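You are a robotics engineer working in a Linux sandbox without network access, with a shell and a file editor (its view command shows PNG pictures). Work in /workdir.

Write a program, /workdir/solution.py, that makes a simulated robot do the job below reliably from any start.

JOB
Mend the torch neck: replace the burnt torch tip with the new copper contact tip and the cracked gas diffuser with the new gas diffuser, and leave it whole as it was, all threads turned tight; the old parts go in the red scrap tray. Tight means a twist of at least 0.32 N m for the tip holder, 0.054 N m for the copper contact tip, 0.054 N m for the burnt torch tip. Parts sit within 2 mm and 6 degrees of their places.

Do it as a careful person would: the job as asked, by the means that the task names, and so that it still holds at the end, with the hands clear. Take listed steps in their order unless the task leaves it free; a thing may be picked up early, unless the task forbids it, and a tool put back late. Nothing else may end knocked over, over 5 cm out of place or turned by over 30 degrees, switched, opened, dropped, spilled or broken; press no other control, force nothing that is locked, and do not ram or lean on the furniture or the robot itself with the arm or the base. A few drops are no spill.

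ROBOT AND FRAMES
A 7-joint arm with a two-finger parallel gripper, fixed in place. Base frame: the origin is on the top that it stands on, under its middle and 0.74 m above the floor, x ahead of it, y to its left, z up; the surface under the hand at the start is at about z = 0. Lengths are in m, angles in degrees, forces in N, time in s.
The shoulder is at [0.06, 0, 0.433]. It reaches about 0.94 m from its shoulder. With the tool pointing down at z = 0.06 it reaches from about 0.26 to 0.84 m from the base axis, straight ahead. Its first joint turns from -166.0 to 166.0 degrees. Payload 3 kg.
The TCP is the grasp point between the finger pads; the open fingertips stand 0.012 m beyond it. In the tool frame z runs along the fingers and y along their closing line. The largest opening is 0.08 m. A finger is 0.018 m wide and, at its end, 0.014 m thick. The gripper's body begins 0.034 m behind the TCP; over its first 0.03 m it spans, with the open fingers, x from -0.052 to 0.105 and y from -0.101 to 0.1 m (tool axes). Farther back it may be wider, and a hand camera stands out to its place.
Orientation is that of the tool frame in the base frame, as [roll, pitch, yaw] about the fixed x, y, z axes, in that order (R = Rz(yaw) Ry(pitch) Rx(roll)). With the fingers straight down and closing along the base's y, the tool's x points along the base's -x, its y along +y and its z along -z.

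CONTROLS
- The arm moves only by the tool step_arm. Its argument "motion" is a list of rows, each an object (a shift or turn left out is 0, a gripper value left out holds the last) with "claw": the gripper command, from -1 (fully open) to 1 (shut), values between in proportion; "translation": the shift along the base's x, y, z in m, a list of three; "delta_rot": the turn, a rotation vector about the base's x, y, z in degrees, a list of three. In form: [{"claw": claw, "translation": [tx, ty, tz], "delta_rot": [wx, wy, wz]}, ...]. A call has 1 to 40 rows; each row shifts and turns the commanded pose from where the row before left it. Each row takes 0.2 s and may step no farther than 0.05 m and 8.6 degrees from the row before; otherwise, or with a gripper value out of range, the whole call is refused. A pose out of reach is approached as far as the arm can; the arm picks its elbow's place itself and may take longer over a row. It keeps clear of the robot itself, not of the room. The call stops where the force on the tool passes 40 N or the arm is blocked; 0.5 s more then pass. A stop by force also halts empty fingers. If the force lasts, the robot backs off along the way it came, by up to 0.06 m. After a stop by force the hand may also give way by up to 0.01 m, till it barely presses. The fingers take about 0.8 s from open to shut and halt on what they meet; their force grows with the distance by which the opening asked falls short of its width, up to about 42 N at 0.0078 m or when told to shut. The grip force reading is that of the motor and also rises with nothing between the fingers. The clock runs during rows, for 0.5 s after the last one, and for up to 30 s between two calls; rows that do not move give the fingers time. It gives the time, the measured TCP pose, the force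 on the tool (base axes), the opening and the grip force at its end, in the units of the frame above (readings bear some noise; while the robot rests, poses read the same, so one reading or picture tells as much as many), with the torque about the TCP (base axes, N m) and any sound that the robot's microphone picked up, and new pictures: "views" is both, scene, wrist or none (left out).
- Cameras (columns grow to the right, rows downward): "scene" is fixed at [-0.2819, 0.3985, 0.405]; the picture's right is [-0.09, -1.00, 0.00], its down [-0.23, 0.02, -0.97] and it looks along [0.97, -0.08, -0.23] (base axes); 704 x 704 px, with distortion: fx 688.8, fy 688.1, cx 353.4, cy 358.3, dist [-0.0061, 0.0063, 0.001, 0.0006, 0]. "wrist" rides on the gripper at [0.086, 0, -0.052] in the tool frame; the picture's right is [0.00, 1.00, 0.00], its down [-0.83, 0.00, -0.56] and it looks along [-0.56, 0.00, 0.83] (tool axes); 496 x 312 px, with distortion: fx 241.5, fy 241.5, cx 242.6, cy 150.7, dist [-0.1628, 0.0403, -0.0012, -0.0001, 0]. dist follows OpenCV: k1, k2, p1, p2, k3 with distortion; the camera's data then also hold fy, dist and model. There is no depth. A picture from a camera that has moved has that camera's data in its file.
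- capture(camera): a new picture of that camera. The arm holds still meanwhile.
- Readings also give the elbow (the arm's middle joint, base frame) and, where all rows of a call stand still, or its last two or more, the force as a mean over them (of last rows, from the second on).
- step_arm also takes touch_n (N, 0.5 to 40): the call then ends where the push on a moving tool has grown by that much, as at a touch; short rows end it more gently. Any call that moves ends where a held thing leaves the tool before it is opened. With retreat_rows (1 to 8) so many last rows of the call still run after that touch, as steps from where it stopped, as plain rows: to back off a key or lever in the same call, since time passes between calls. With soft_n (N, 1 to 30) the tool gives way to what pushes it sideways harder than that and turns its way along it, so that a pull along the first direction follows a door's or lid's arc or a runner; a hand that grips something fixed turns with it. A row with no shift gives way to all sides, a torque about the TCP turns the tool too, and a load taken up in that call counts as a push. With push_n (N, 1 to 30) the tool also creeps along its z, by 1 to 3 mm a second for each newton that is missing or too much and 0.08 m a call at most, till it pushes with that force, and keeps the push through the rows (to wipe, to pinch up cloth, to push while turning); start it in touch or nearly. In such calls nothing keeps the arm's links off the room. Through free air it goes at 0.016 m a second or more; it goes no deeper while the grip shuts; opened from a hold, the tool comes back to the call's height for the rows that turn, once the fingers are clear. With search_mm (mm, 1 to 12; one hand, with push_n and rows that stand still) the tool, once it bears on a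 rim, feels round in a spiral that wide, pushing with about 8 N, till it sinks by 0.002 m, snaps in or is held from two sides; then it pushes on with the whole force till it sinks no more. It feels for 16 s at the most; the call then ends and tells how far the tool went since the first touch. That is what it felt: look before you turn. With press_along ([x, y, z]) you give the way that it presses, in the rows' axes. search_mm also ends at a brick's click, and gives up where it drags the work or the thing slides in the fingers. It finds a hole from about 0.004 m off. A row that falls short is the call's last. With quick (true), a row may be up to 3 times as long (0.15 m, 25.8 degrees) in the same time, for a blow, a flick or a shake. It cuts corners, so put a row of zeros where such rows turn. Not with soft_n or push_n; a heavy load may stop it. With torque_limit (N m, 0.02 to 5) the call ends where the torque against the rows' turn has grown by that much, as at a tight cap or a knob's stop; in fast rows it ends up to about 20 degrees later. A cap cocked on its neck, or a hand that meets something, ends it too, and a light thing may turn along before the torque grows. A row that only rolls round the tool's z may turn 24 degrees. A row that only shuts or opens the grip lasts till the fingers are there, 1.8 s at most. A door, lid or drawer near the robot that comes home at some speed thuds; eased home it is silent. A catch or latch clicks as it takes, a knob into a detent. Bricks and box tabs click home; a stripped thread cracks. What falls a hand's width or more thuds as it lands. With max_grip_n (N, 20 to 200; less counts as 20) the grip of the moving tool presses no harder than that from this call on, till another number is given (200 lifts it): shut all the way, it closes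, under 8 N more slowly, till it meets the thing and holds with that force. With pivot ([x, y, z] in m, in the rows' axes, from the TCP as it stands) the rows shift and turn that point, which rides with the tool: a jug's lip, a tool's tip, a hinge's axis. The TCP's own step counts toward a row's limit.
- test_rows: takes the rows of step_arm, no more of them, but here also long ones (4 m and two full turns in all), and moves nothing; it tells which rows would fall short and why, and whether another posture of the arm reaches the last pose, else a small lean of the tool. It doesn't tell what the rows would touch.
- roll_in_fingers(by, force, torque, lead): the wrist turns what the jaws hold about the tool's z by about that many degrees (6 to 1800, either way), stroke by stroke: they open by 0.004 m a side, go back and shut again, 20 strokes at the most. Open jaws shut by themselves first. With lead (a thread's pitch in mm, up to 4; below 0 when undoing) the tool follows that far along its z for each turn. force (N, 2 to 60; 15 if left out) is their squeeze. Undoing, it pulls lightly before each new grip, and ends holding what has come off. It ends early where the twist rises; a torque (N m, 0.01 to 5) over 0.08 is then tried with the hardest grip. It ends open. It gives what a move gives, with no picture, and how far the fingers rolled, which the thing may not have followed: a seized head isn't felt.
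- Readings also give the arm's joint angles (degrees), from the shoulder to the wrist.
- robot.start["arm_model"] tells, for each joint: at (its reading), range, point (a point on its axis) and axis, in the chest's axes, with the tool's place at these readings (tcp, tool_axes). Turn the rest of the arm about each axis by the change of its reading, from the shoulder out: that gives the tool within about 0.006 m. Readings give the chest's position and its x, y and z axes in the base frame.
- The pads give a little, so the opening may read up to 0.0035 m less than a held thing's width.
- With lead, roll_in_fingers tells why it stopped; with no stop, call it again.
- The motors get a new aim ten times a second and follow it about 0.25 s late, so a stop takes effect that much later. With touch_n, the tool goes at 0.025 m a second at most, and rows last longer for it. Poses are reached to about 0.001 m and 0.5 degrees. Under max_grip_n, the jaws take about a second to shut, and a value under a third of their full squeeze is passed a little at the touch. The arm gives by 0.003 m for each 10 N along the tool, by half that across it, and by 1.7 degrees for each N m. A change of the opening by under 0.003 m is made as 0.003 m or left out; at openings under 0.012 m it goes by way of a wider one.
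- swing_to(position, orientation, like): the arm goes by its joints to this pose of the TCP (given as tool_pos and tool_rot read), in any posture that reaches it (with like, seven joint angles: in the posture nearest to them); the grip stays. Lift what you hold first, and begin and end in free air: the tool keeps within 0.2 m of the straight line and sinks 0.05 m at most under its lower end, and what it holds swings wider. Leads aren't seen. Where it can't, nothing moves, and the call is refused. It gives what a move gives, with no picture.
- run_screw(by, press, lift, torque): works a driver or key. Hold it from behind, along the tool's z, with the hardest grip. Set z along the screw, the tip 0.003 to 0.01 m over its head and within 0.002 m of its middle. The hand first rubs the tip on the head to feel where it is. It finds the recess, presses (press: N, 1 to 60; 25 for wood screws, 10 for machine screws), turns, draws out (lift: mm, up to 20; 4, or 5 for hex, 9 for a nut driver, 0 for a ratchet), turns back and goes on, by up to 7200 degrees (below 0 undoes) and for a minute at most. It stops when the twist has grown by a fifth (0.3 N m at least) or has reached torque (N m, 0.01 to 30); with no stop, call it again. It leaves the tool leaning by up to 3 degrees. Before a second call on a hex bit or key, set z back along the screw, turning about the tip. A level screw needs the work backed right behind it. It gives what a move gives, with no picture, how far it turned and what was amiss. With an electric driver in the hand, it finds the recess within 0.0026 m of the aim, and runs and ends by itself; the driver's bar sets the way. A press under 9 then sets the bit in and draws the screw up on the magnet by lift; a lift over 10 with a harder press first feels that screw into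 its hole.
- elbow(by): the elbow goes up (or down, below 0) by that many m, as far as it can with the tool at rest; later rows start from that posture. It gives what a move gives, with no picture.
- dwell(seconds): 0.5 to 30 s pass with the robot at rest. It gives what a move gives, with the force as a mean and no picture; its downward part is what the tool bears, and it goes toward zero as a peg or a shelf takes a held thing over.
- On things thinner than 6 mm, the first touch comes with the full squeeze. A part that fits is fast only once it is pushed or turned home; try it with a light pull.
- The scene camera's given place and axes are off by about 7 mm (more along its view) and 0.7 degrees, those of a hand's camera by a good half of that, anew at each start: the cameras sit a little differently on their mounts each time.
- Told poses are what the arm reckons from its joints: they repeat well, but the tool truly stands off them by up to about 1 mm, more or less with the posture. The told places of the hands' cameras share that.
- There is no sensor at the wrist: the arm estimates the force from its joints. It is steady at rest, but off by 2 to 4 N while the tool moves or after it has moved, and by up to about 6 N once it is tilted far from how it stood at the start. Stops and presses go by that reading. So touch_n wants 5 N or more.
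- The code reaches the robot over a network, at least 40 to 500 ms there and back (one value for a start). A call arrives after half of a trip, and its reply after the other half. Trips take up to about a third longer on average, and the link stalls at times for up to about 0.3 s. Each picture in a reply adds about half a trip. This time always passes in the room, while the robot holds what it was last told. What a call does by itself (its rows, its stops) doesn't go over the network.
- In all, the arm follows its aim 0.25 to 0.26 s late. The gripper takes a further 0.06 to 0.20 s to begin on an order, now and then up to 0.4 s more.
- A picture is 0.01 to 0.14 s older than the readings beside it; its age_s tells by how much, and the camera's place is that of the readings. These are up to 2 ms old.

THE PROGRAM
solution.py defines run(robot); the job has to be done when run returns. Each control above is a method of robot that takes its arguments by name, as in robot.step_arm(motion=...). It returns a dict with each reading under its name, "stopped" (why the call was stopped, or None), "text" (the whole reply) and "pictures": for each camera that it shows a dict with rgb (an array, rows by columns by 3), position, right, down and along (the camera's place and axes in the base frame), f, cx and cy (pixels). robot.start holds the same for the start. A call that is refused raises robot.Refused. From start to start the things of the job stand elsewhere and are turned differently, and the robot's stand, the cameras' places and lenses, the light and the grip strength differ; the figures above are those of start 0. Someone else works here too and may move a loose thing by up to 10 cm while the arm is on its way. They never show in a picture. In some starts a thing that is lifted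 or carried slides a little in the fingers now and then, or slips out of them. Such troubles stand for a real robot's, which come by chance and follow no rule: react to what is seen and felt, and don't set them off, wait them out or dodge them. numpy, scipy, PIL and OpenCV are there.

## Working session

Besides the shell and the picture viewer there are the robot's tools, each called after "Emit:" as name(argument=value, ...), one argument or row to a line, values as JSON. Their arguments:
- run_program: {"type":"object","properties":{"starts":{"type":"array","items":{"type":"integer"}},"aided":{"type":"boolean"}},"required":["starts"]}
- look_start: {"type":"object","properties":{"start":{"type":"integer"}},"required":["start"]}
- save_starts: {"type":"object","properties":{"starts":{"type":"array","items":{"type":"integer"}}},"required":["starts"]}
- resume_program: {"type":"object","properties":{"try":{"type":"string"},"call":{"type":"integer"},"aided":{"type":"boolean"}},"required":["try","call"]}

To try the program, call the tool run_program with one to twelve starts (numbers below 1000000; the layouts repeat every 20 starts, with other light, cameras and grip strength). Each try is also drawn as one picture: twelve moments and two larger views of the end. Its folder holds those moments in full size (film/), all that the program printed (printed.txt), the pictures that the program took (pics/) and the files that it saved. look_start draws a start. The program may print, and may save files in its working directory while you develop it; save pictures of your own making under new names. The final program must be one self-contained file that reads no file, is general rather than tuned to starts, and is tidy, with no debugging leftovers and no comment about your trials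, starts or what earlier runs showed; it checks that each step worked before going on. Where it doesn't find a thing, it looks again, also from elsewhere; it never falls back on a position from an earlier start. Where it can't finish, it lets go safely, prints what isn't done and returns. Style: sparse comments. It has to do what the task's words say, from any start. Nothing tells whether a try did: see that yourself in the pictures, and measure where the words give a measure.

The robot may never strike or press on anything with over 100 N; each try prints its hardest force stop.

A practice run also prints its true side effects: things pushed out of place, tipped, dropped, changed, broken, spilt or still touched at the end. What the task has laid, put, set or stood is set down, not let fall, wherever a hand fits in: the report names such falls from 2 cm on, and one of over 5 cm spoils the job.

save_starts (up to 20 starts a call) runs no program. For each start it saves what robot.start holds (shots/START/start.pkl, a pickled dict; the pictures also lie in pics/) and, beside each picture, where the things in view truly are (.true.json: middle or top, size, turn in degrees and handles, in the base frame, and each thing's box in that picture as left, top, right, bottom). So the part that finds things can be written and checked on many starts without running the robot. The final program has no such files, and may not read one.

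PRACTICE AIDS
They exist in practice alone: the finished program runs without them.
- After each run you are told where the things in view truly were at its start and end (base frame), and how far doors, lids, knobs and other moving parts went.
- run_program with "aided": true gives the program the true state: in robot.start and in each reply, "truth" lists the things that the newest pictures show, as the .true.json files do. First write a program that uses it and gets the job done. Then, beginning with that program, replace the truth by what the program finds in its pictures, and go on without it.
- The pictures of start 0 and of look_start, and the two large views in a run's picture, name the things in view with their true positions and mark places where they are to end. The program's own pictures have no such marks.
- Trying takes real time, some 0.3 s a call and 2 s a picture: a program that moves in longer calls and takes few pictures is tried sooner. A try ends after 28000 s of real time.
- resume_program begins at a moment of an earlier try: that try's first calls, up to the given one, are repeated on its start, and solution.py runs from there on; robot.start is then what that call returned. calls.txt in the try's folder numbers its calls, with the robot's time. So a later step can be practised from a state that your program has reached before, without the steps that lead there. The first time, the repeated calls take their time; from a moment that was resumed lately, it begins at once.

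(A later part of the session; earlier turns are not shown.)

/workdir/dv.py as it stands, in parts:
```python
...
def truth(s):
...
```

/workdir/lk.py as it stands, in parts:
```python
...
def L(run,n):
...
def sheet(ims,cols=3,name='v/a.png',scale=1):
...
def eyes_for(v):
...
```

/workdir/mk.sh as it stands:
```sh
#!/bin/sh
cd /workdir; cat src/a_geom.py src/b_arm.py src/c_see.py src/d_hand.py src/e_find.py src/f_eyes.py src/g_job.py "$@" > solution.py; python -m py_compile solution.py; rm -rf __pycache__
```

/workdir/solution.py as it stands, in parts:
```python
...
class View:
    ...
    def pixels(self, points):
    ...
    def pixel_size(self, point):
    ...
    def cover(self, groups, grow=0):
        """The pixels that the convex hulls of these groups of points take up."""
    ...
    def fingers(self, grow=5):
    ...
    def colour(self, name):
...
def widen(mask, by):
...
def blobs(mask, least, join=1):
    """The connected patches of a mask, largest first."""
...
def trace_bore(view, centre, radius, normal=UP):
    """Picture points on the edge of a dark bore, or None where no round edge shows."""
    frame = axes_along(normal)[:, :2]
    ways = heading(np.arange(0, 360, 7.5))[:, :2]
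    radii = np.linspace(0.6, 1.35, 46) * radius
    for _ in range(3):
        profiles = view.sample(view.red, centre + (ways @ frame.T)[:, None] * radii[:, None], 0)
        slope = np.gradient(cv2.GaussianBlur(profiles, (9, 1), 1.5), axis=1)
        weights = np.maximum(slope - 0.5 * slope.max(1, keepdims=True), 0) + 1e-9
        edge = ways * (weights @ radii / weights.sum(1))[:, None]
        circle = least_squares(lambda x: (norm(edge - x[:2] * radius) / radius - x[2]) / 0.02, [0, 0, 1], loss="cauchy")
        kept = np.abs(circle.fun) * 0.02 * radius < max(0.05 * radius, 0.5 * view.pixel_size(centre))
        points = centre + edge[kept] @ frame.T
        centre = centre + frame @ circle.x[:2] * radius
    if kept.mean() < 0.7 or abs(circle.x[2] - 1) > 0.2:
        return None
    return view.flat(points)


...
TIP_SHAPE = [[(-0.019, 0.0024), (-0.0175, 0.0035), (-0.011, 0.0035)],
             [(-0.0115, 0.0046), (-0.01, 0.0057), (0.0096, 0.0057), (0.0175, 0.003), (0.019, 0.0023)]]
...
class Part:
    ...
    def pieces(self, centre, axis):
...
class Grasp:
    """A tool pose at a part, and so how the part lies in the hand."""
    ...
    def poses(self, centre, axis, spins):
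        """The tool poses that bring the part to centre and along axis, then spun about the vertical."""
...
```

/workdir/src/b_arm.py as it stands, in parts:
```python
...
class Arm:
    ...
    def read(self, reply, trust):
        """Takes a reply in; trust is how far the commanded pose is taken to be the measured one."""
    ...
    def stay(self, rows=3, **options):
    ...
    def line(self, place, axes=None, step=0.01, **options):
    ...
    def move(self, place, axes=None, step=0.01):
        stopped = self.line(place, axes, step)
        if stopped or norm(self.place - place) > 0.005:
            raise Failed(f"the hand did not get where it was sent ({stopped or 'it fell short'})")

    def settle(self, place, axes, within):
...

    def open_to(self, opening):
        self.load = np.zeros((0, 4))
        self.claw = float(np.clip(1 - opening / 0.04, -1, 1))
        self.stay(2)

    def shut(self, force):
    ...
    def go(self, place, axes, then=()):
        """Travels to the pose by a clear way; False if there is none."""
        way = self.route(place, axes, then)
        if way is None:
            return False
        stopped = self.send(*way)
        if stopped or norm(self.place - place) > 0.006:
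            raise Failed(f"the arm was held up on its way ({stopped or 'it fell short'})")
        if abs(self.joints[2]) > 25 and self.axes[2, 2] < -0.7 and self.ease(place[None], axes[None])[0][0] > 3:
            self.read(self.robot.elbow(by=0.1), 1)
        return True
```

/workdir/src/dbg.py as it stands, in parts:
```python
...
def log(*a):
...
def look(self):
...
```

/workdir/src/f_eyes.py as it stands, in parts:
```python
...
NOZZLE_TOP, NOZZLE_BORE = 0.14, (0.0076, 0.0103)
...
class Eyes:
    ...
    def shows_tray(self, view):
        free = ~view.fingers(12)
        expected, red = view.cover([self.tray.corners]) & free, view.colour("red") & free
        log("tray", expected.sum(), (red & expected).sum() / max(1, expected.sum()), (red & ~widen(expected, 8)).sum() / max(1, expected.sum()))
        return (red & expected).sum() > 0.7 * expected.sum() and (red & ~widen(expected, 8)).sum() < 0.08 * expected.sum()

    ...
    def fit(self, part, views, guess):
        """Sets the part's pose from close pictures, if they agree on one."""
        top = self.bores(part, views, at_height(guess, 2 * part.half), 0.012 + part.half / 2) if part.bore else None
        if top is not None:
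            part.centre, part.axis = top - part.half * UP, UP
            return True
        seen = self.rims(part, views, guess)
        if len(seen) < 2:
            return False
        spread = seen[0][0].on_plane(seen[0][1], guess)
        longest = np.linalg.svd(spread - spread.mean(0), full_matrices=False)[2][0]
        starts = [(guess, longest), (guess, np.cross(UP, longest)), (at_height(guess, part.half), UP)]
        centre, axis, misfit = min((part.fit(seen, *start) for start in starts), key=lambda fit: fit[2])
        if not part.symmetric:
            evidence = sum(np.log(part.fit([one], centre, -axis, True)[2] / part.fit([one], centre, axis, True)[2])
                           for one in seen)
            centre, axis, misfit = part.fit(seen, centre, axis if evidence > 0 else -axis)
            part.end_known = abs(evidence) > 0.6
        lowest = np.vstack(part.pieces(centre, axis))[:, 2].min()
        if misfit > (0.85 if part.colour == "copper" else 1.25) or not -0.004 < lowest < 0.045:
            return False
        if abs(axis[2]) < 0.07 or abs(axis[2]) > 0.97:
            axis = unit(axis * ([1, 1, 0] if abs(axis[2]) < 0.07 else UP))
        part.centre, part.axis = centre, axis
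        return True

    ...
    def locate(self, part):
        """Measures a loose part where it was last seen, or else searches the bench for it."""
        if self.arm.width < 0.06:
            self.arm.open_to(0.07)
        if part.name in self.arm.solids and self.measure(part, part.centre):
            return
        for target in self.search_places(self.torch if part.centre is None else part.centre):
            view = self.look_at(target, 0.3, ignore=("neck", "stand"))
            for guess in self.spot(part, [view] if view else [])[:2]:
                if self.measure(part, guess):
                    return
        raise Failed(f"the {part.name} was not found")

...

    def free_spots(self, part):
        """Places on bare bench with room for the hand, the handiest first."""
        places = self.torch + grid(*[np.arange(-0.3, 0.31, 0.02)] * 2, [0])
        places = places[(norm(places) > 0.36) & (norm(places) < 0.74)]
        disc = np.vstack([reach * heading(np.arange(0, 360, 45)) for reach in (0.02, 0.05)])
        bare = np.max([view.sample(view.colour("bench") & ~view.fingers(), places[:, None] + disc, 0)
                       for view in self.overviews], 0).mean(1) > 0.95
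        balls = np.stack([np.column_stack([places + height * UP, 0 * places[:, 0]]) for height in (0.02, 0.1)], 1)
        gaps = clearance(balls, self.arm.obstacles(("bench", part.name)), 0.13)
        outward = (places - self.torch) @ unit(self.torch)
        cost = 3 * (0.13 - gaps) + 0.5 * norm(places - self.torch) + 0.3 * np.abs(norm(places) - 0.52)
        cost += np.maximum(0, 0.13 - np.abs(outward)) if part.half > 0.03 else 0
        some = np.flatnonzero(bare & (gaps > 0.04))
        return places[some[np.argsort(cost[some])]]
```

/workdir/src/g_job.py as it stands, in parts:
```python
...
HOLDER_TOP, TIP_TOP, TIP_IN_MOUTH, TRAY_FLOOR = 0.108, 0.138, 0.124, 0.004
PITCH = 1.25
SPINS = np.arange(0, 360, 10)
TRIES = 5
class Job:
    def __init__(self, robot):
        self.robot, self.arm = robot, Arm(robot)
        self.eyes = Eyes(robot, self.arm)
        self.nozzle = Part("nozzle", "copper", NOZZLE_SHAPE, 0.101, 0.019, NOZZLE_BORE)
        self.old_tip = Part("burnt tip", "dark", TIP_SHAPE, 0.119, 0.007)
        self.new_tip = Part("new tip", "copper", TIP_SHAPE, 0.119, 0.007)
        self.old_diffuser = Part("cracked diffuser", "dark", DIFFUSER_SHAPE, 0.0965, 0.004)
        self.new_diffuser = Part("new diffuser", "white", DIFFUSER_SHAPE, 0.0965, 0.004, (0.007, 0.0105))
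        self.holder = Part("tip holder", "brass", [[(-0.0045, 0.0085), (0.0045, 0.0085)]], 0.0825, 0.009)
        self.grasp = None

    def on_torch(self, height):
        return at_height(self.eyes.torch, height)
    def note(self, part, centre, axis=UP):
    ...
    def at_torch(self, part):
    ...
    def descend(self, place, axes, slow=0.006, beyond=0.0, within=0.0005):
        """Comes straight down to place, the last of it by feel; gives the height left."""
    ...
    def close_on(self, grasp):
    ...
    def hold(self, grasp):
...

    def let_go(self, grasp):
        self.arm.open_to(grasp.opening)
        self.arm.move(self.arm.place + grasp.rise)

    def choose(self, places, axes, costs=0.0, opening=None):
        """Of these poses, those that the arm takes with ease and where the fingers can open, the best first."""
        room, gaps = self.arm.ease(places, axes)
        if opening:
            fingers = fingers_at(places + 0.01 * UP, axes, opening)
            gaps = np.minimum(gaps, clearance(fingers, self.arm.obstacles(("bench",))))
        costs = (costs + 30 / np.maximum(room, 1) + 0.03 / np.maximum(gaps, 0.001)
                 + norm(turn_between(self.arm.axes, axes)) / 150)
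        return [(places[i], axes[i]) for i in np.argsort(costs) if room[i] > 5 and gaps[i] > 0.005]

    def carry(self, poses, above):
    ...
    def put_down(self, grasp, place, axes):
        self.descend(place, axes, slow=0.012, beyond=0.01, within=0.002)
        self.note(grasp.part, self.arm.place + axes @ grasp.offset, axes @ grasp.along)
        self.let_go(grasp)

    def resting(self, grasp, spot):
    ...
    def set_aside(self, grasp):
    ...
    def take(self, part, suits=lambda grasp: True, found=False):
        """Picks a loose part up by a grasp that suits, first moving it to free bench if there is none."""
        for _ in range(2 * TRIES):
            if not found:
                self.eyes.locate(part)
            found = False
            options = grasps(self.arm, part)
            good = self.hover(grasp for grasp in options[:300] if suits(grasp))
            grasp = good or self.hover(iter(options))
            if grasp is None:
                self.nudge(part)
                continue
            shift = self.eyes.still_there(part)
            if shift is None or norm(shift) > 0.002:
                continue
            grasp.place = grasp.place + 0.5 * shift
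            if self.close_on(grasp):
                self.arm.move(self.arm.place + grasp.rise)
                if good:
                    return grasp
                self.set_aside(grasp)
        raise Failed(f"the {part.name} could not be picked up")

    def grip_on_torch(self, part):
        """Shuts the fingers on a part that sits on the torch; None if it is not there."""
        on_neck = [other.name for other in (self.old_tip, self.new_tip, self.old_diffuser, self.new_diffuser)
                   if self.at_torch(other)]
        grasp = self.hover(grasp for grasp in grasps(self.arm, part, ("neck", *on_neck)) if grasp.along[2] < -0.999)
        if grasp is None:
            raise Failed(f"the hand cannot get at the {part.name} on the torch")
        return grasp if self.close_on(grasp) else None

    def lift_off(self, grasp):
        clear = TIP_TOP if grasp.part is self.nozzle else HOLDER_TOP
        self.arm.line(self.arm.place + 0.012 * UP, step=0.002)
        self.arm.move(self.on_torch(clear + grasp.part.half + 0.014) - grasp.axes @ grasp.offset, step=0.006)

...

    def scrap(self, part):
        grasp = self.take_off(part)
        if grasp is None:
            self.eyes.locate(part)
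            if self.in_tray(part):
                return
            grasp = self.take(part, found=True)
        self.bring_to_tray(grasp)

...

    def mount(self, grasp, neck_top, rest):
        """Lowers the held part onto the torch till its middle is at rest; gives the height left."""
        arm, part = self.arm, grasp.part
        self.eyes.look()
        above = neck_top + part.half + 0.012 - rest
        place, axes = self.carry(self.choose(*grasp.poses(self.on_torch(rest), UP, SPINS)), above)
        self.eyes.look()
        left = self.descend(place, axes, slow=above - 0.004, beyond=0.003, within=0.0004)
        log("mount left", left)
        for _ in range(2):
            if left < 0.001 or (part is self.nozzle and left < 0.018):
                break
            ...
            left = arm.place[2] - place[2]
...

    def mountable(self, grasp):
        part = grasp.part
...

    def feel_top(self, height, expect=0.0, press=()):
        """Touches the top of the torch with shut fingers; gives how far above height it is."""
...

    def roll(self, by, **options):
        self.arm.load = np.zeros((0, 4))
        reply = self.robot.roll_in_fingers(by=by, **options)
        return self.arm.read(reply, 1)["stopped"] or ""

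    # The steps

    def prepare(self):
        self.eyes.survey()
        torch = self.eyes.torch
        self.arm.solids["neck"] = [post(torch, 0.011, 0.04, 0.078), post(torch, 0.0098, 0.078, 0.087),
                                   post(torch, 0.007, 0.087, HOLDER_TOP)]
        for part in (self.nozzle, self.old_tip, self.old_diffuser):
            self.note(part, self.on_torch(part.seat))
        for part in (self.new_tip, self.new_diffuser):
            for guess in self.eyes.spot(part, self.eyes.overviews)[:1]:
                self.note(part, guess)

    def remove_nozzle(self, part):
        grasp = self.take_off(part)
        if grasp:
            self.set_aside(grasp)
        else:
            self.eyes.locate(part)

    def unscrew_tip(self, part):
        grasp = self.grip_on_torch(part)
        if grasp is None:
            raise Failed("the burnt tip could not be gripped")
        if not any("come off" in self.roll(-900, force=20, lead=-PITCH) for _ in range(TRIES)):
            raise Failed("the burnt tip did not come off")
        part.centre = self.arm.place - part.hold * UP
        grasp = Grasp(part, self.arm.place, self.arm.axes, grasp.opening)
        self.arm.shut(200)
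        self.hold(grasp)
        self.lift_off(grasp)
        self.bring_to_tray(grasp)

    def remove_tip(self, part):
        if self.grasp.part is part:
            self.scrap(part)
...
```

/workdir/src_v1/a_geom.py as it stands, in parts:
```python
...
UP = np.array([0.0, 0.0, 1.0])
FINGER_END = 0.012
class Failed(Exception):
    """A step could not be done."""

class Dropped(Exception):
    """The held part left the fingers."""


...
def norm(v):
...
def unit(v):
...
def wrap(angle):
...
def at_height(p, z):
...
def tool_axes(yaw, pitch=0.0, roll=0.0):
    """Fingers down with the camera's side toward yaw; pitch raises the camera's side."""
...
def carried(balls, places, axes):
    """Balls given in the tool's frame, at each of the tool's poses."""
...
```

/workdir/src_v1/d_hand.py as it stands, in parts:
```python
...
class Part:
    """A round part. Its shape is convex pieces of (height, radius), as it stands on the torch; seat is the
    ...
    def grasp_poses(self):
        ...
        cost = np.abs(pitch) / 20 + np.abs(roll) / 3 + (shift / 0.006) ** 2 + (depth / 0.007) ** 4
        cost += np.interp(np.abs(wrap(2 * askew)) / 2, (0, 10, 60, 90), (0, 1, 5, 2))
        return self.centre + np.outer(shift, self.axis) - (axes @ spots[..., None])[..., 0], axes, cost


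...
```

```bash
cd /workdir && python3 - <<'E'
p='src/a_geom.py'; s=open(p).read()
s=s.replace('''class Dropped(Exception):
    """The held part left the fingers."""
''','''class Again(Exception):
    """A step did not work and has to be begun anew."""


class Dropped(Again):
    """The held part left the fingers."""
''')
open(p,'w').write(s)
p='src/b_arm.py'; s=open(p).read()
s=s.replace('''        stopped = self.line(place, axes, step)
        if stopped or norm(self.place - place) > 0.005:
            raise Failed(f"the hand did not get where it was sent ({stopped or 'it fell short'})")
''','''        for _ in range(3):
            if self.line(place, axes, step):
                break
            if norm(self.place - place) < 0.004:
                return
            self.aim, self.aim_axes = self.place, self.axes
        raise Failed(f"the hand did not get where it was sent ({self.reply['stopped'] or 'it fell short'})")
''')
s=s.replace('''        stopped = self.send(*way)
        if stopped or norm(self.place - place) > 0.006:
            raise Failed(f"the arm was held up on its way ({stopped or 'it fell short'})")
''','''        if self.send(*way):
            raise Failed(f"the arm was held up on its way ({self.reply['stopped']})")
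        if norm(self.place - place) > 0.006:
            self.aim, self.aim_axes = self.place, self.axes
            return False
''')
s=s.replace('''    def open_to(self''','''    def press(self, force, rows=8, **options):
        self.stay(rows, push_n=force, press_along=[0, 0, -1], **options)
        self.aim, self.aim_axes = self.place, self.axes
        return self.reply["text"]

    def open_to(self''')
open(p,'w').write(s)
p='src/f_eyes.py'; s=open(p).read()
s=s.replace('''        free = ~view.fingers(12)
''','''        held = carried(self.arm.load, self.arm.place[None], self.arm.axes[None])[0, :, :3]
        free = ~view.fingers(12) & ~view.cover([held] if self.arm.holding else [], 6)
''')
s=s.replace('''            part.centre, part.axis = top - part.half * UP, UP
''','''            part.centre, part.axis = at_height(top, max(top[2] - part.half, part.half)), UP
''')
s=s.replace('''    def free_spots(self''','''    def top_end_error(self, part, centre):
        """How far across the line of sight the held part's top end shows from where it would, upright at centre."""
        view = self.look()
        expected = view.cover(part.pieces(centre, UP))
        patches = blobs(view.colour(part.colour) & widen(expected, 30), 100)
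        patch = max(patches, key=lambda patch: (patch & expected).sum(), default=None)
        if patch is None:
            return np.inf
        upward = unit(view.pixels(centre + 0.01 * UP) - view.pixels(centre))[::-1]
        ends = [(np.argwhere(mask) @ upward).max() for mask in (patch, expected)]
        log("top end", (ends[0] - ends[1]) * view.pixel_size(centre + part.half * UP))
        return abs(ends[0] - ends[1]) * view.pixel_size(centre + part.half * UP)

    def free_spots(self''')
open(p,'w').write(s)

p='src/g_job.py'; s=open(p).read()
a=s.index('    def let_go(self'); b=s.index('    def choose(')
s=s[:a]+'''    def let_go(self, grasp):
        self.arm.open_to(grasp.opening)
        self.arm.move(self.arm.place + grasp.rise)

    def release(self, grasp, centre=None):
        """Leaves the part where the hand has it, or upright at centre, and lifts the fingers clear."""
        arm = self.arm
        if centre is None:
            self.note(grasp.part, arm.place + arm.axes @ grasp.offset, arm.axes @ grasp.along)
        else:
            self.note(grasp.part, centre)
        self.let_go(Grasp(grasp.part, arm.place, arm.axes, grasp.opening))

'''+s[b:]
s=s.replace('''        self.note(grasp.part, self.arm.place + axes @ grasp.offset, axes @ grasp.along)
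        self.let_go(grasp)
''','''        self.release(grasp)
''')
a=s.index('    def lift_off(self'); b=s.index('    def scrap(')
s=s[:a]+'''    def roll(self, by, **options):
        self.arm.load = np.zeros((0, 4))
        return self.arm.read(self.robot.roll_in_fingers(by=by, **options), 1)["stopped"] or ""

    def unscrew(self, grasp):
        arm, part = self.arm, grasp.part
        for _ in range(TRIES):
            free = "come off" in self.roll(-900, force=40, lead=-PITCH)
            part.centre = arm.place - part.hold * UP
            grasp = Grasp(part, arm.place, arm.axes, grasp.opening)
            self.hold(grasp)
            arm.shut(200)
            if free:
                return grasp
        arm.load = np.zeros((0, 4))
        raise Failed(f"the {part.name} did not come off its thread")

    def tighten(self, torques, by, **options):
        """Turns the gripped part till it takes one of the torques at a fresh grip without giving way."""
        return any("twist" in self.roll(by, torque=torque, **options) and abs(self.arm.reply["fingers rolled"]) < 20
                   for torque in torques)

    def lift_off(self, grasp):
        arm, part = self.arm, grasp.part
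        height = (TIP_TOP if part is self.nozzle else HOLDER_TOP) + part.half + 0.014
        arm.line(arm.place + 0.012 * UP, step=0.002)
        arm.move(at_height(arm.place, max(arm.place[2], height - (arm.axes @ grasp.offset)[2])), step=0.006)

    def take_off(self, part):
        """Takes a part off the torch; None if it is not there."""
        if not self.at_torch(part):
            return None
        grasp = self.grip_on_torch(part)
        if grasp:
            grasp = self.unscrew(grasp) if part.shape is TIP_SHAPE else grasp
            self.lift_off(grasp)
        return grasp

    def persist(self, step, part):
        """Does a step with a part, beginning anew whenever the part slips or does not go on."""
        for _ in range(TRIES):
            try:
                return step(part)
            except Dropped:
                print(f"The {part.name} slipped from the fingers.")
                log("DROPPED", part.name)
                part.centre = self.arm.place + self.arm.axes @ self.grasp.offset
                if self.at_torch(part):
                    self.note(part, self.on_torch(part.seat + 0.003))
                self.arm.move(self.arm.place + 0.04 * UP)
                self.robot.dwell(seconds=3)
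            except Again as why:
                log("AGAIN", why)
                print(f"Trying again: {why}.")
        raise Failed(f"it did not work with the {part.name} in {TRIES} tries")

'''+s[b:]
s=s.replace('''        return grasp if self.close_on(grasp) else None
''','''        if self.close_on(grasp):
            return grasp
        self.arm.solids.pop(part.name, None)
        part.centre = None
        return None
''')
a=s.index('    def mount(self'); b=s.index('    def mountable(')
s=s[:a]+'''    def mount(self, part, neck_top, rest, entered):
        """Fetches a part and lowers it onto the torch till entered holds for the height left to rest."""
        arm = self.arm
        grasp = self.take_off(part) or self.take(part, self.mountable)
        above = neck_top + part.half + 0.014 - rest
        place, axes = self.carry(self.choose(*grasp.poses(self.on_torch(rest), UP, SPINS)), above)
        left = self.descend(place, axes, slow=above - 0.006, beyond=0.004, within=0.0004)
        log("mount left", left)
        if arm.reply["stopped"] and not entered(left):
            arm.press(8, 3, search_mm=4)
            left = arm.place[2] - place[2]
            log("after search", left)
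        if arm.reply["stopped"] and entered(left):
            return grasp
        self.lift_off(grasp)
        self.set_aside(grasp)
        raise Again(f"the {part.name} did not go onto the torch")

'''+s[b:]
a=s.index('    def feel_top(self'); b=s.index('    # The steps')
s=s[:a]+'''    def stands_at(self, height, push=0):
        """Touches the torch's top with shut fingers, after a push if one is given; whether it is at height."""
        arm = self.arm
        arm.shut(200)
        axes = np.array([tool_axes(yaw) for yaw in SPINS])
        place, axes = self.carry(self.choose(np.tile(self.on_torch(height + FINGER_END), (len(axes), 1)), axes), 0.03)
        left = self.descend(place, axes, slow=0.024, beyond=0.004, within=0.001)
        if push:
            arm.press(push, 12)
            arm.press(2, 4)
            left = arm.place[2] - place[2]
        arm.move(place + 0.03 * UP)
        log("felt", height, left)
        return -0.002 < left < 0.0022

'''+s[b:]
a=s.index('    def unscrew_tip(self'); 
s=s[:a]+'''    def tighten_holder(self, part):
        part.centre = self.on_torch(part.seat)
        grasp = self.grip_on_torch(part)
        if grasp is None:
            raise Again("the tip holder was not gripped")
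        tight = self.tighten((0.42, 0.42, 0.42, 0.36, 0.36), 180, force=40)
        self.let_go(grasp)
        if not tight:
            self.doubts.append("the tip holder did not take the twist of a tight thread")

    def fit_diffuser(self, part):
        grasp = self.mount(part, HOLDER_TOP, part.seat, lambda left: left < 0.012)
        self.release(grasp, self.on_torch(part.seat))
        if not self.stands_at(HOLDER_TOP) and not self.stands_at(HOLDER_TOP, 10):
            raise Again("the new diffuser is not down on its seat")

    def fit_tip(self, part):
        standing = self.on_torch(TIP_IN_MOUTH)

        def in_mouth(left):
            return "sank" in self.arm.reply["stopped"] and self.eyes.top_end_error(part, standing) < 0.003

        self.release(self.mount(part, HOLDER_TOP, TIP_IN_MOUTH, in_mouth), standing)
        grasp = self.grip_on_torch(part)
        if grasp is None:
            raise Again("the new tip did not stay in the holder")
        tight = self.tighten((0.1, 0.1, 0.1, 0.1, 0.085, 0.085, 0.07, 0.07), 900, force=15, lead=PITCH)
        self.release(grasp, self.on_torch(part.seat))
        if not (tight and self.stands_at(TIP_TOP)):
            self.set_aside(self.take_off(part) or self.take(part))
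            raise Again("the new tip did not screw home")

    def fit_nozzle(self, part):
        grasp = self.mount(part, TIP_TOP, part.seat, lambda left: left < 0.028)
        any("snap" in self.arm.press(force) for force in (12, 22, 30))
        self.arm.press(20, 3)
        self.arm.press(2, 4)
        self.release(grasp, self.on_torch(part.seat))
        if not self.stands_at(NOZZLE_TOP) and not self.stands_at(NOZZLE_TOP, 30):
            raise Again("the nozzle is not home")

    def steps(self):
        return [(self.remove_nozzle, self.nozzle), (self.scrap, self.old_tip), (self.scrap, self.old_diffuser),
                (self.tighten_holder, self.holder), (self.fit_diffuser, self.new_diffuser), (self.fit_tip, self.new_tip),
                (self.fit_nozzle, self.nozzle)]


def run(robot):
    job = Job(robot)
    job.prepare()
    for step, part in job.steps():
        log("=====", step.__name__)
        job.persist(step, part)
    job.arm.move(job.arm.place + 0.08 * UP, step=0.03)
    print(job.doubts)
'''
s=s.replace("        self.grasp = None\n","        self.grasp = None\n        self.doubts = []\n")
open(p,'w').write(s)
E
cat > src/inj.py <<'E'

INJECT={'burnt tip':[0.12,0.3],'cracked diffuser':[0.05,0.35]}
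_send=Arm.send
def send(self,places,axes,trust=0.4,**o):
    j=_job[0]; f=sys._getframe(1)
    if self.holding and f.f_code.co_name=='go' and f.f_back.f_code.co_name=='carry' and INJECT.get(j.grasp.part.name):
        k=max(1,int(round(len(places)*INJECT[j.grasp.part.name].pop(0))))
        _send(self,places[:k],axes[:k],trust)
        log('INJECT',j.grasp.part.name)
        self.open_to(0.035); self.shut(200)
        raise Dropped
    return _send(self,places,axes,trust,**o)
Arm.send=send
E
./mk.sh src/dbg.py && python3 -c "import ast;ast.parse(open('solution.py').read())"; cat > sm.sh <<'E'
#!/bin/bash
# summary of run logs
for d in "$@"; do echo "## $d"; grep -E "^(=====|DROPPED|AGAIN|INJECT|mount|after|felt|top end| > measure| > still)|rolled|heard|passed its|blocked|left the tool" $d/log.txt | sed -E 's/\[[^]]*\] \[[^]]*\] F \[[^]]*\] //; s/stopped: the twist at the wrist rose to the torque asked for/TWIST/; s/stopped: it has come off its thread and is still held/OFF/; s/ end True//; s/fingers rolled: //; s/strokes: [0-9]+//; s/ > (measure|still_there) /@/; s/=====/\n/; s/[0-9.]+s$//' | tr '\n' '|' | sed -E 's/\|\|/\n/g; s/  +/ /g'; echo; grep -E "inhand err" $d/log.txt | python3 -c "
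import sys,re
last=None
for l in sys.stdin:
    e=[float(x) for x in re.findall(r'-?[\d.]+',l.split('err')[1])]
    if max(map(abs,e))>2.4 and (last is None or max(abs(a-b) for a,b in zip(e,last))>2): print('SLIDE',l.strip())
    last=e"; done
E
chmod +x sm.sh
```

```text
(no output)
```

Emit:
run_program(
  starts=[1,3,4,5],
  aided=true,
)

```text
start 1: the program ran to its end; ended at 874 s after 270 calls; force stops 0; side effects: none; picture: runs/015_start1/film.png
truly, at the start (base frame, m): new gas diffuser middle [0.751, -0.052, 0.01], turned -90.0 degrees; copper contact tip middle [0.647, 0.083, 0.014], turned -47.0 degrees; copper torch nozzle middle [0.6, 0.1, 0.101], turned 0.0 degrees; burnt torch tip middle [0.6, 0.1, 0.119], turned 0.0 degrees; scrap top [0.39, 0.09, 0.004], turned 0.0 degrees; torch leaflet middle [0.56, 0.388, 0.133], turned 0.0 degrees; red scrap tray middle [0.39, 0.09, 0.015], turned 0.0 degrees
truly, at the end (base frame, m): copper contact tip middle [0.6, 0.1, 0.119], turned -108.0 degrees; copper torch nozzle middle [0.601, 0.1, 0.101], turned 53.0 degrees; burnt torch tip middle [0.361, 0.092, 0.023], turned 98.0 degrees; cracked gas diffuser middle [0.419, 0.091, 0.014], turned 0.0 degrees; scrap top [0.39, 0.09, 0.004], turned 0.0 degrees; red scrap tray middle [0.39, 0.09, 0.015], turned 0.0 degrees; torch leaflet middle [0.56, 0.388, 0.133], turned 0.0 degrees
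The nozzle slipped from the fingers.
[]

start 3: the program ran to its end; ended at 893 s after 274 calls; force stops 0; side effects: none; picture: runs/015_start3/film.png
truly, at the start (base frame, m): new gas diffuser middle [0.66, 0.126, 0.01], turned -106.0 degrees; copper contact tip middle [0.736, 0.335, 0.006], turned 48.0 degrees; copper torch nozzle middle [0.55, 0.1, 0.101], turned 0.0 degrees; burnt torch tip middle [0.55, 0.1, 0.119], turned 0.0 degrees; scrap top [0.34, 0.09, 0.004], turned 0.0 degrees; torch leaflet middle [0.437, 0.302, 0.133], turned 9.0 degrees; red scrap tray middle [0.34, 0.09, 0.015], turned 0.0 degrees
truly, at the end (base frame, m): copper contact tip middle [0.55, 0.1, 0.119], turned -17.0 degrees; copper torch nozzle middle [0.551, 0.1, 0.101], turned 60.0 degrees; burnt torch tip middle [0.373, 0.092, 0.023], turned 30.0 degrees; cracked gas diffuser middle [0.311, 0.071, 0.014], turned 65.0 degrees; scrap top [0.34, 0.09, 0.004], turned 0.0 degrees; torch leaflet middle [0.437, 0.302, 0.133], turned 9.0 degrees; red scrap tray middle [0.34, 0.09, 0.015], turned 0.0 degrees
The nozzle slipped from the fingers.
['the tip holder did not take the twist of a tight thread']

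start 4: the program ran to its end; ended at 670 s after 223 calls; force stops 0; side effects: none; picture: runs/015_start4/film.png
truly, at the start (base frame, m): new gas diffuser middle [0.746, 0.023, 0.01], turned -164.0 degrees; copper contact tip middle [0.792, 0.284, 0.006], turned 98.0 degrees; copper torch nozzle middle [0.55, 0.15, 0.101], turned 0.0 degrees; scrap top [0.34, 0.14, 0.004], turned 0.0 degrees; red scrap tray middle [0.34, 0.14, 0.015], turned 0.0 degrees; torch leaflet middle [0.521, 0.352, 0.133], turned 5.0 degrees
truly, at the end (base frame, m): copper contact tip middle [0.55, 0.15, 0.119], turned -57.0 degrees; copper torch nozzle middle [0.551, 0.15, 0.101], turned 50.0 degrees; burnt torch tip middle [0.311, 0.14, 0.023], turned 30.0 degrees; cracked gas diffuser middle [0.371, 0.14, 0.014], turned -28.0 degrees; scrap top [0.34, 0.14, 0.004], turned 0.0 degrees; torch leaflet middle [0.521, 0.352, 0.133], turned 5.0 degrees; red scrap tray middle [0.34, 0.14, 0.015], turned 0.0 degrees
[]

start 5: the program ran to its end; ended at 821 s after 235 calls; force stops 0; side effects: none; picture: runs/015_start5/film.png
truly, at the start (base frame, m): new gas diffuser middle [0.602, 0.168, 0.01], turned 14.0 degrees; copper contact tip middle [0.723, 0.327, 0.006], turned -103.0 degrees; copper torch nozzle middle [0.5, 0.2, 0.101], turned 0.0 degrees; burnt torch tip middle [0.5, 0.2, 0.119], turned 0.0 degrees; scrap top [0.29, 0.19, 0.004], turned 0.0 degrees; red scrap tray middle [0.29, 0.19, 0.015], turned 0.0 degrees
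truly, at the end (base frame, m): copper contact tip middle [0.5, 0.2, 0.119], turned -138.0 degrees; copper torch nozzle middle [0.5, 0.2, 0.101], turned 60.0 degrees; burnt torch tip middle [0.257, 0.188, 0.023], turned 0.0 degrees; cracked gas diffuser middle [0.319, 0.189, 0.014], turned 0.0 degrees; scrap top [0.29, 0.19, 0.004], turned 0.0 degrees; torch leaflet middle [0.364, 0.434, 0.133], turned 10.0 degrees; red scrap tray middle [0.29, 0.19, 0.015], turned 0.0 degrees
Trying again: the new tip did not go onto the torch.
['the tip holder did not take the twist of a tight thread']
```

```bash
cd /workdir; ./sm.sh runs/015_start* | cut -c1-1100; grep -h "TRUE tip holder" runs/015_start3/log.txt runs/015_start5/log.txt
```

```text
## runs/015_start1
| remove_nozzle| .38 zle>take_off>lift_off>move t 60.1 w 0.0269 heard: pop| .39 _nozzle>set_aside>carry>go t 63.4 w 0.0 heard: thud, thud stopped in row 11: the held thing left the tool|DROPPED nozzle|@nozzle True [ 0.4959 -0.0607 0.0134] [-0.1146 0.9934 0. ] 
 scrap| .61 crap>take_off>unscrew>roll t 161.8 w 0.019 -840.0 | .63 crap>take_off>unscrew>roll t 220.5 w 0.011 -720.0 OFF
 scrap
 tighten_holder| .96 ighten_holder>tighten>roll t 293.9 w 0.0295 59.0 TWIST| .97 ighten_holder>tighten>roll t 321.2 w 0.0269 180.0 | .98 ighten_holder>tighten>roll t 346.4 w 0.0276 152.0 TWIST| .99 ighten_holder>tighten>roll t 358.3 w 0.0268 1.0 TWIST
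 fit_diffuser|@new diffuser True [ 0.752 -0.0504 0.0095] [0. 0. 1.] |@[-0.0005 -0.0009 0. ] |mount left 0.0193|after search -0.0007|felt 0.108 0.0009
 fit_tip|@new tip True [0.6485 0.0851 0.014 ] [ 0.669 -0.7433 -0. ] end False |@[ 0.0002 -0.0002 0. ] |@new tip True [ 0.6424 -0.0753 0.0057] [ 0.9888 -0.1494 0. ] |@[0.0005 0. 0. ] |mount left 0.0014|after search 0.0013|top end -0.001| .182 fit_tip>tighten>roll t 574.0 w 0.0192 900.0 | .183 fit_tip>tighten>roll t 617.9 w 0.0192 513.0 TWIST| .184 fit_tip>tighten>roll t 648.4 w 0.019 64.0 TWIST| .185 fit_tip>tighten>roll t 661.0 w 0.0192 22.0 TWIST| .186 fit_tip>tighten>roll t 672.5 w 0.0192 2.0 TWIST|felt 0.138 0.0012
 fit_nozzle|@nozzle True [ 0.4959 -0.061 0.0135] [-0.1153 0.9933 0. ] |@[-0.0003 0.0023 0. ] |@nozzle True [ 0.4958 -0.0612 0.0136] [-0.1156 0.9933 0. ] |@[-0.0003 0.0023 0. ] |@nozzle True [ 0.4959 -0.0613 0.0132] [-0.1153 0.9933 0. ] |@[-0.0003 0.0026 0. ] |@nozzle True [ 0.4958 -0.0611 0.0137] [-0.1165 0.9932 0. ] |@[-0.0003 0.0024 0. ] |@nozzle True [ 0.4957 -0.0612 0.0136] [-0.1158 0.9933 0. ] |@[-0.0003 0.0018 0. ] |mount left 0.0184| .258 fit_nozzle>press t 848.8 w 0.0261 heard: snap|felt 0.14 0.0011|
SLIDE TRUE NOZ [0.494, -0.06, 0.015] yaw 6.0 tilt 90 inhand err [ 15.1  37.  114.2]
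SLIDE TRUE NOZ [0.494, -0.063, 0.051] yaw 6.0 tilt 90 inhand err [-2.6 -1.2 -0.2]
## runs/015_start3
| remove_nozzle| .40 zle>take_off>lift_off>move t 67.6 w 0.026 heard: pop
 scrap| .55 crap>take_off>unscrew>roll t 158.7 w 0.0189 -900.0 | .57 crap>take_off>unscrew>roll t 204.8 w 0.0109 -620.0 OFF
 scrap
 tighten_holder| .92 ighten_holder>tighten>roll t 303.4 w 0.0298 89.0 TWIST| .93 ighten_holder>tighten>roll t 328.7 w 0.0285 76.0 TWIST| .94 ighten_holder>tighten>roll t 354.2 w 0.027 121.0 TWIST| .95 ighten_holder>tighten>roll t 368.5 w 0.0288 42.0 TWIST| .96 ighten_holder>tighten>roll t 383.3 w 0.0276 42.0 TWIST
 fit_diffuser|@new diffuser True [0.66 0.1265 0.0095] [0. 0. 1.] |@[ 0.0011 -0.0009 0. ] |mount left 0.0211|after search 0.0007|felt 0.108 0.0006
 fit_tip|@new tip True [0.7364 0.3354 0.0065] [-0.6792 -0.7339 0. ] |@new tip True [0.7247 0.3023 0.0062] [-0.773 -0.6344 -0. ] |@[-0.0001 0.0002 0. ] |@new tip True [ 0.5915 -0.0794 0.0059] [-0.1838 -0.983 -0. ] |@[-0.0004 0.0006 0. ] |mount left -0.0009|after search -0.001|top end -0.0024| .206 fit_tip>tighten>roll t 699.4 w 0.0192 900.0 | .207 fit_tip>tighten>roll t 744.9 w 0.0192 519.0 TWIST| .208 fit_tip>tighten>roll t 756.4 w 0.0192 2.0 TWIST|felt 0.138 0.0007
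 fit_nozzle|@nozzle True [ 0.4507 -0.0995 0.039 ] [0. 0. 1.] |@[-0.0004 -0. 0. ] | .235 fit_nozzle>mount>take>move t 804.0 w 0.0 stopped in row 5: the held thing left the tool|DROPPED nozzle|@nozzle True [ 0.4508 -0.097 0.039 ] [0. 0. 1.] |@[ 0.0001 -0.0004 0. ] |mount left 0.0073| .264 fit_nozzle>press t 872.3 w 0.0264 heard: snap|felt 0.14 0.0006|
SLIDE TRUE NOZ [0.451, -0.098, 0.039] yaw 59.0 tilt 0 inhand err [ 1.2  0.2 47.3]
## runs/015_start4
| remove_nozzle| .41 e_nozzle>take_off>lift_off t 62.4 w 0.0266 heard: pop
 scrap| .54 crap>take_off>unscrew>roll t 152.9 w 0.0189 -900.0 | .56 crap>take_off>unscrew>roll t 198.8 w 0.0109 -620.0 OFF
 scrap
 tighten_holder| .89 ighten_holder>tighten>roll t 271.2 w 0.0304 59.0 TWIST| .90 ighten_holder>tighten>roll t 283.0 w 0.0266 1.0 TWIST
 fit_diffuser|@new diffuser True [0.746 0.0238 0.0095] [0. 0. 1.] |@[-0.0002 -0.0006 0. ] |mount left 0.0202|after search 0.0001|felt 0.108 0.001
 fit_tip|@new tip True [0.7927 0.2841 0.006 ] [ 0.146 -0.9893 0. ] |@[ 0.0002 -0.0002 0. ] |@new tip True [ 0.6123 -0.0285 0.005 ] [ 0.9996 -0.029 0. ] |@[-0.0009 -0. 0. ] |mount left 0.001|after search 0.001|top end -0.0| .180 fit_tip>tighten>roll t 524.8 w 0.0192 900.0 | .181 fit_tip>tighten>roll t 570.0 w 0.0192 535.0 TWIST| .182 fit_tip>tighten>roll t 581.9 w 0.0192 2.0 TWIST|felt 0.138 0.0011
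 fit_nozzle|@nozzle True [ 0.4722 -0.049 0.039 ] [0. 0. 1.] |@[0.0002 0. 0. ] |mount left 0.0069| .212 fit_nozzle>press t 649.7 w 0.0269 heard: snap|felt 0.14 0.0007|
## runs/015_start5
| remove_nozzle| .40 zle>take_off>lift_off>move t 60.1 w 0.027 heard: pop
 scrap| .55 crap>take_off>unscrew>roll t 149.4 w 0.019 -900.0 | .57 crap>take_off>unscrew>roll t 195.4 w 0.011 -620.0 OFF
 scrap
 tighten_holder| .88 ighten_holder>tighten>roll t 266.5 w 0.0296 59.0 TWIST| .89 ighten_holder>tighten>roll t 276.8 w 0.0266 180.0 | .90 ighten_holder>tighten>roll t 310.8 w 0.0266 115.0 TWIST| .91 ighten_holder>tighten>roll t 354.6 w 0.0296 148.0 TWIST| .92 ighten_holder>tighten>roll t 380.3 w 0.0277 153.0 TWIST
 fit_diffuser|@new diffuser True [0.6014 0.1679 0.0095] [0. 0. 1.] |@[-0.0001 0.0002 0. ] |mount left 0.0002|felt 0.108 0.0006
 fit_tip|@new tip True [0.7226 0.3268 0.0063] [ 0.2197 0.9756 -0. ] |@[ 0.0004 -0.0007 0. ] |mount left 0.0008|after search 0.0008|top end -0.0038|AGAIN the new tip did not go onto the torch|@new tip True [0.5967 0.0266 0.0063] [ 0.9931 0.1171 -0. ] |@[-0. -0.0005 0. ] |mount left 0.0005|after search 0.0004|top end -0.0014| .188 fit_tip>tighten>roll t 630.6 w 0.019 900.0 | .189 fit_tip>tighten>roll t 675.2 w 0.019 527.0 TWIST| .190 fit_tip>tighten>roll t 687.6 w 0.019 22.0 TWIST| .191 fit_tip>tighten>roll t 700.8 w 0.0194 22.0 TWIST| .192 fit_tip>tighten>roll t 723.2 w 0.0194 54.0 TWIST| .193 fit_tip>tighten>roll t 734.1 w 0.019 2.0 TWIST|felt 0.138 0.0006
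 fit_nozzle|@nozzle True [0.4383 0.0204 0.039 ] [0. 0. 1.] |@[ 0.0004 -0.0001 0. ] |mount left 0.008| .224 fit_nozzle>press t 800.5 w 0.0258 heard: snap|felt 0.14 0.0006|
     TRUE tip holder [0.55, 0.1, 0.093] yaw 0.0 tilt 0
     TRUE tip holder [0.5, 0.2, 0.093] yaw 0.0 tilt 0
```

```bash
cd /workdir && for s in 1 3 5; do grep -B4 "^top end" runs/015_start$s/log.txt | grep -E "look|TRUE TIP|top end"; done; grep -A1 "fit_tip>tighten>roll" runs/015_start5/log.txt runs/015_start1/log.txt -h | cut -c1-70 | grep -v "^--"
```

```text
  look 33 [-44, 70, 36, 96, 40, 79, -144]
top end -0.001
  look 32 [-42, 73, 36, 91, 25, 91, -141]
top end -0.0024
  look 25 [-55, 84, 53, 110, 11, 68, -130]
top end -0.0038
  look 30 [-55, 84, 53, 110, 11, 67, -130]
top end -0.0014
  .188 fit_tip>tighten>roll t 630.6 [0.5, 0.2, 0.1287] [-180, 0, 119] 
     TRUE TIP [0.5, 0.2, 0.121] yaw 44.0 tilt 0
  .189 fit_tip>tighten>roll t 675.2 [0.5001, 0.1997, 0.126] [-180, 0, 
     TRUE TIP [0.5, 0.2, 0.119] yaw -138.0 tilt 0
  .190 fit_tip>tighten>roll t 687.6 [0.5003, 0.1996, 0.1259] [-180, 0,
  .191 fit_tip>tighten>roll t 700.8 [0.5003, 0.1994, 0.1257] [-180, 0,
  .192 fit_tip>tighten>roll t 723.2 [0.5, 0.1992, 0.1255] [180, 0, -12
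  .193 fit_tip>tighten>roll t 734.1 [0.5, 0.1992, 0.1253] [180, 0, -12
  .194 tip>release>let_go>open_to t 735.4 [0.4999, 0.1992, 0.1253] [18
  .182 fit_tip>tighten>roll t 574.0 [0.6007, 0.1011, 0.1292] [-180, 0,
     TRUE DIF [0.6, 0.1, 0.097] yaw -89.0 tilt 0
  .183 fit_tip>tighten>roll t 617.9 [0.6006, 0.1002, 0.1279] [180, 0, 
     TRUE TIP [0.6, 0.1, 0.119] yaw -108.0 tilt 0
  .184 fit_tip>tighten>roll t 648.4 [0.6001, 0.1002, 0.1274] [-180, 1,
     TRUE DIF [0.601, 0.1, 0.097] yaw -89.0 tilt 0
  .185 fit_tip>tighten>roll t 661.0 [0.6002, 0.1006, 0.1273] [180, 1, 
     TRUE TIP [0.6, 0.1, 0.119] yaw -108.0 tilt 0
  .186 fit_tip>tighten>roll t 672.5 [0.6005, 0.1007, 0.1272] [180, 1, 
  .187 tip>release>let_go>open_to t 673.8 [0.6005, 0.1007, 0.1271] [18
```

```bash
cd /workdir && python3 - <<'E'
from lk import *
ims=[]
part=Part("new tip", "copper", TIP_SHAPE, 0.119, 0.007)
for r,n in (('015_start1',33),('015_start3',32),('015_start5',25),('015_start5',30),('014_start2',30),('014_start0',30)):
    v=L(r,n); c=at_height(v.state[0],0.124)
    exp=v.cover(part.pieces(c,UP)); m=v.colour('copper')
    im=cv2.resize(v.rgb[182:312,183:303],None,fx=2,fy=2,interpolation=cv2.INTER_CUBIC)
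    im2=im.copy()
    for mask,col in ((exp,(0,255,0)),(m,(255,0,255))):
        mm=cv2.resize(mask[182:312,183:303].astype(np.uint8),None,fx=2,fy=2,interpolation=cv2.INTER_NEAREST)
        cv2.drawContours(im2,cv2.findContours(mm,cv2.RETR_LIST,cv2.CHAIN_APPROX_NONE)[0],-1,col,1)
    ims.append(np.vstack([im,im2])); print(v.truth.get('copper contact tip',{}).get('centre'),v.held)
sheet(ims,6)
E
```

```text
[0.6, 0.1, 0.124] ('new tip', array([ 0.   , -0.   ,  0.008]), array([-1.,  0.,  0.]))
[0.55, 0.1, 0.124] ('new tip', array([ 0.   , -0.   ,  0.008]), array([-1., -0., -0.]))
[0.5, 0.2, 0.124] ('new tip', array([ 0.   , -0.   ,  0.008]), array([-1., -0., -0.]))
[0.5, 0.2, 0.124] ('new tip', array([ 0.   , -0.   ,  0.008]), array([-1.,  0.,  0.]))
[0.353, 0.495, 0.124] ('new tip', array([ 0.   , -0.   ,  0.008]), array([1., 0., 0.]))
[0.495, 0.283, 0.124] ('new tip', array([-0.006 ,  0.    ,  0.0084]), array([-0.9397,  0.    , -0.342 ]))
```

View /workdir/v/a.png

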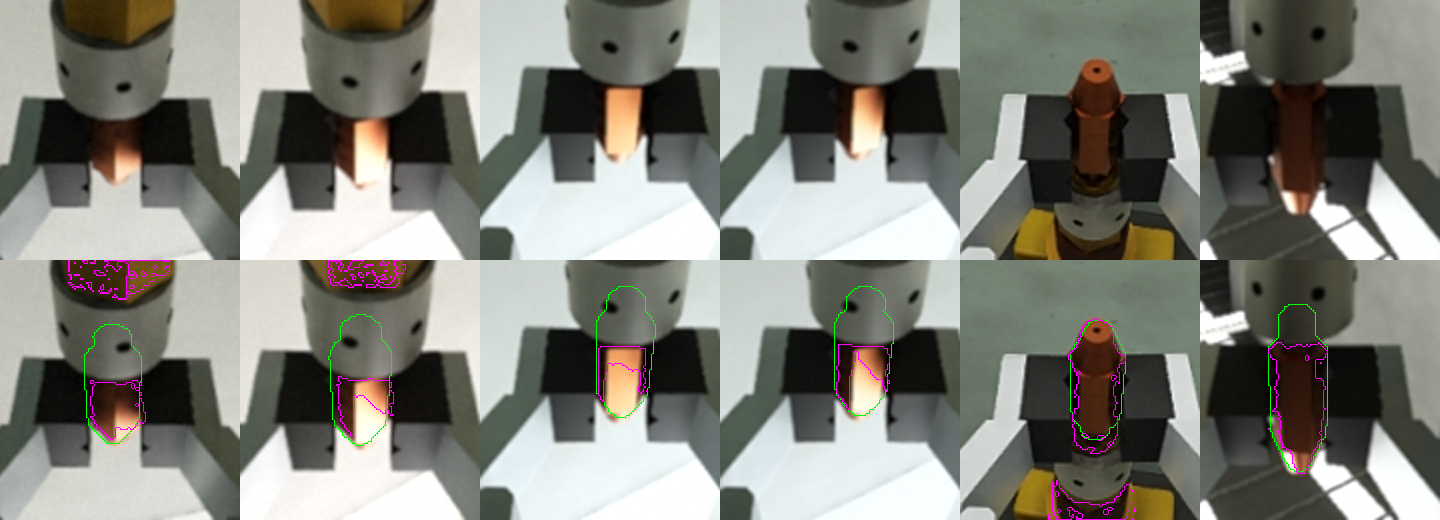

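```bash
cd /workdir && python3 - <<'E'
p='src/f_eyes.py'; s=open(p).read()
s=s.replace('''        patches = blobs(view.colour(part.colour) & widen(expected, 30), 100)
''','''        near, tint = widen(expected, 30), view.warm - view.blue
        patches = blobs(near & (tint > np.median(tint[near & ~widen(expected, 15)]) + 0.25), 100, 2)
''')
s=s.replace('''        if self.arm.width < 0.06''','''        if self.arm.width < 0.06''')
open(p,'w').write(s)
p='src/d_hand.py'; s=open(p).read()
s=s.replace('''        cost += np.interp(np.abs(wrap(2 * askew)) / 2, (0, 10, 60, 90), (0, 1, 5, 2))
''','''        cost += np.interp(np.abs(wrap(2 * askew)) / 2, (0, 10, 60, 90), (0, 1, 5, 2)) + 2 * (askew == 180)
''')
open(p,'w').write(s)
p='src/g_job.py'; s=open(p).read()
a=s.index('    def tighten(self'); b=s.index('    def lift_off(')
s=s[:a]+'''    def tighten(self, torques, times, by, **options):
        """Turns the gripped part till it has taken one of the torques so many times running."""
        streak = 0
        for torque in torques:
            streak = streak + 1 if "twist" in self.roll(by, torque=torque, **options) else 0
            if streak == times:
                return True
        return False

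'''+s[b:]
s=s.replace("self.tighten((0.42, 0.42, 0.42, 0.36, 0.36), 180, force=40)","self.tighten((0.4, 0.38, 0.36, 0.34), 1, 240, force=40)")
s=s.replace("self.tighten((0.1, 0.1, 0.1, 0.1, 0.085, 0.085, 0.07, 0.07), 900,","self.tighten((0.1, 0.1, 0.09, 0.09, 0.082, 0.082, 0.07, 0.07), 2, 900,")
s=s.replace('''            if shift is None or norm(shift) > 0.002:
                continue
            grasp.place = grasp.place + 0.5 * shift
''','''            if shift is None or norm(shift) > 0.004:
                continue
            if norm(shift) < 0.002:
                grasp.place = grasp.place + 0.5 * shift
''')
open(p,'w').write(s)
E
python3 - <<'E'
from lk import *
import lk
part=Part("new tip", "copper", TIP_SHAPE, 0.119, 0.007)
for r,n in (('015_start1',33),('015_start3',32),('015_start5',25),('015_start5',30),('014_start2',30),('014_start0',30)):
    v=L(r,n); e=eyes_for(v); e.look=lambda: v
    e.top_end_error(part,at_height(v.state[0],0.124))
E
cat >> src/inj.py <<'E'
_steps=Job.steps
Job.steps=lambda self:_steps(self)[:3]
E
./mk.sh src/dbg.py src/inj.py
```

```text
top end -5.124084218629323e-06
top end -0.0014449288502710392
top end 0.0010176734153891764
top end 0.0005563922267132223
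top end 0.00036963606169152077
top end 0.0009645680464260292
```

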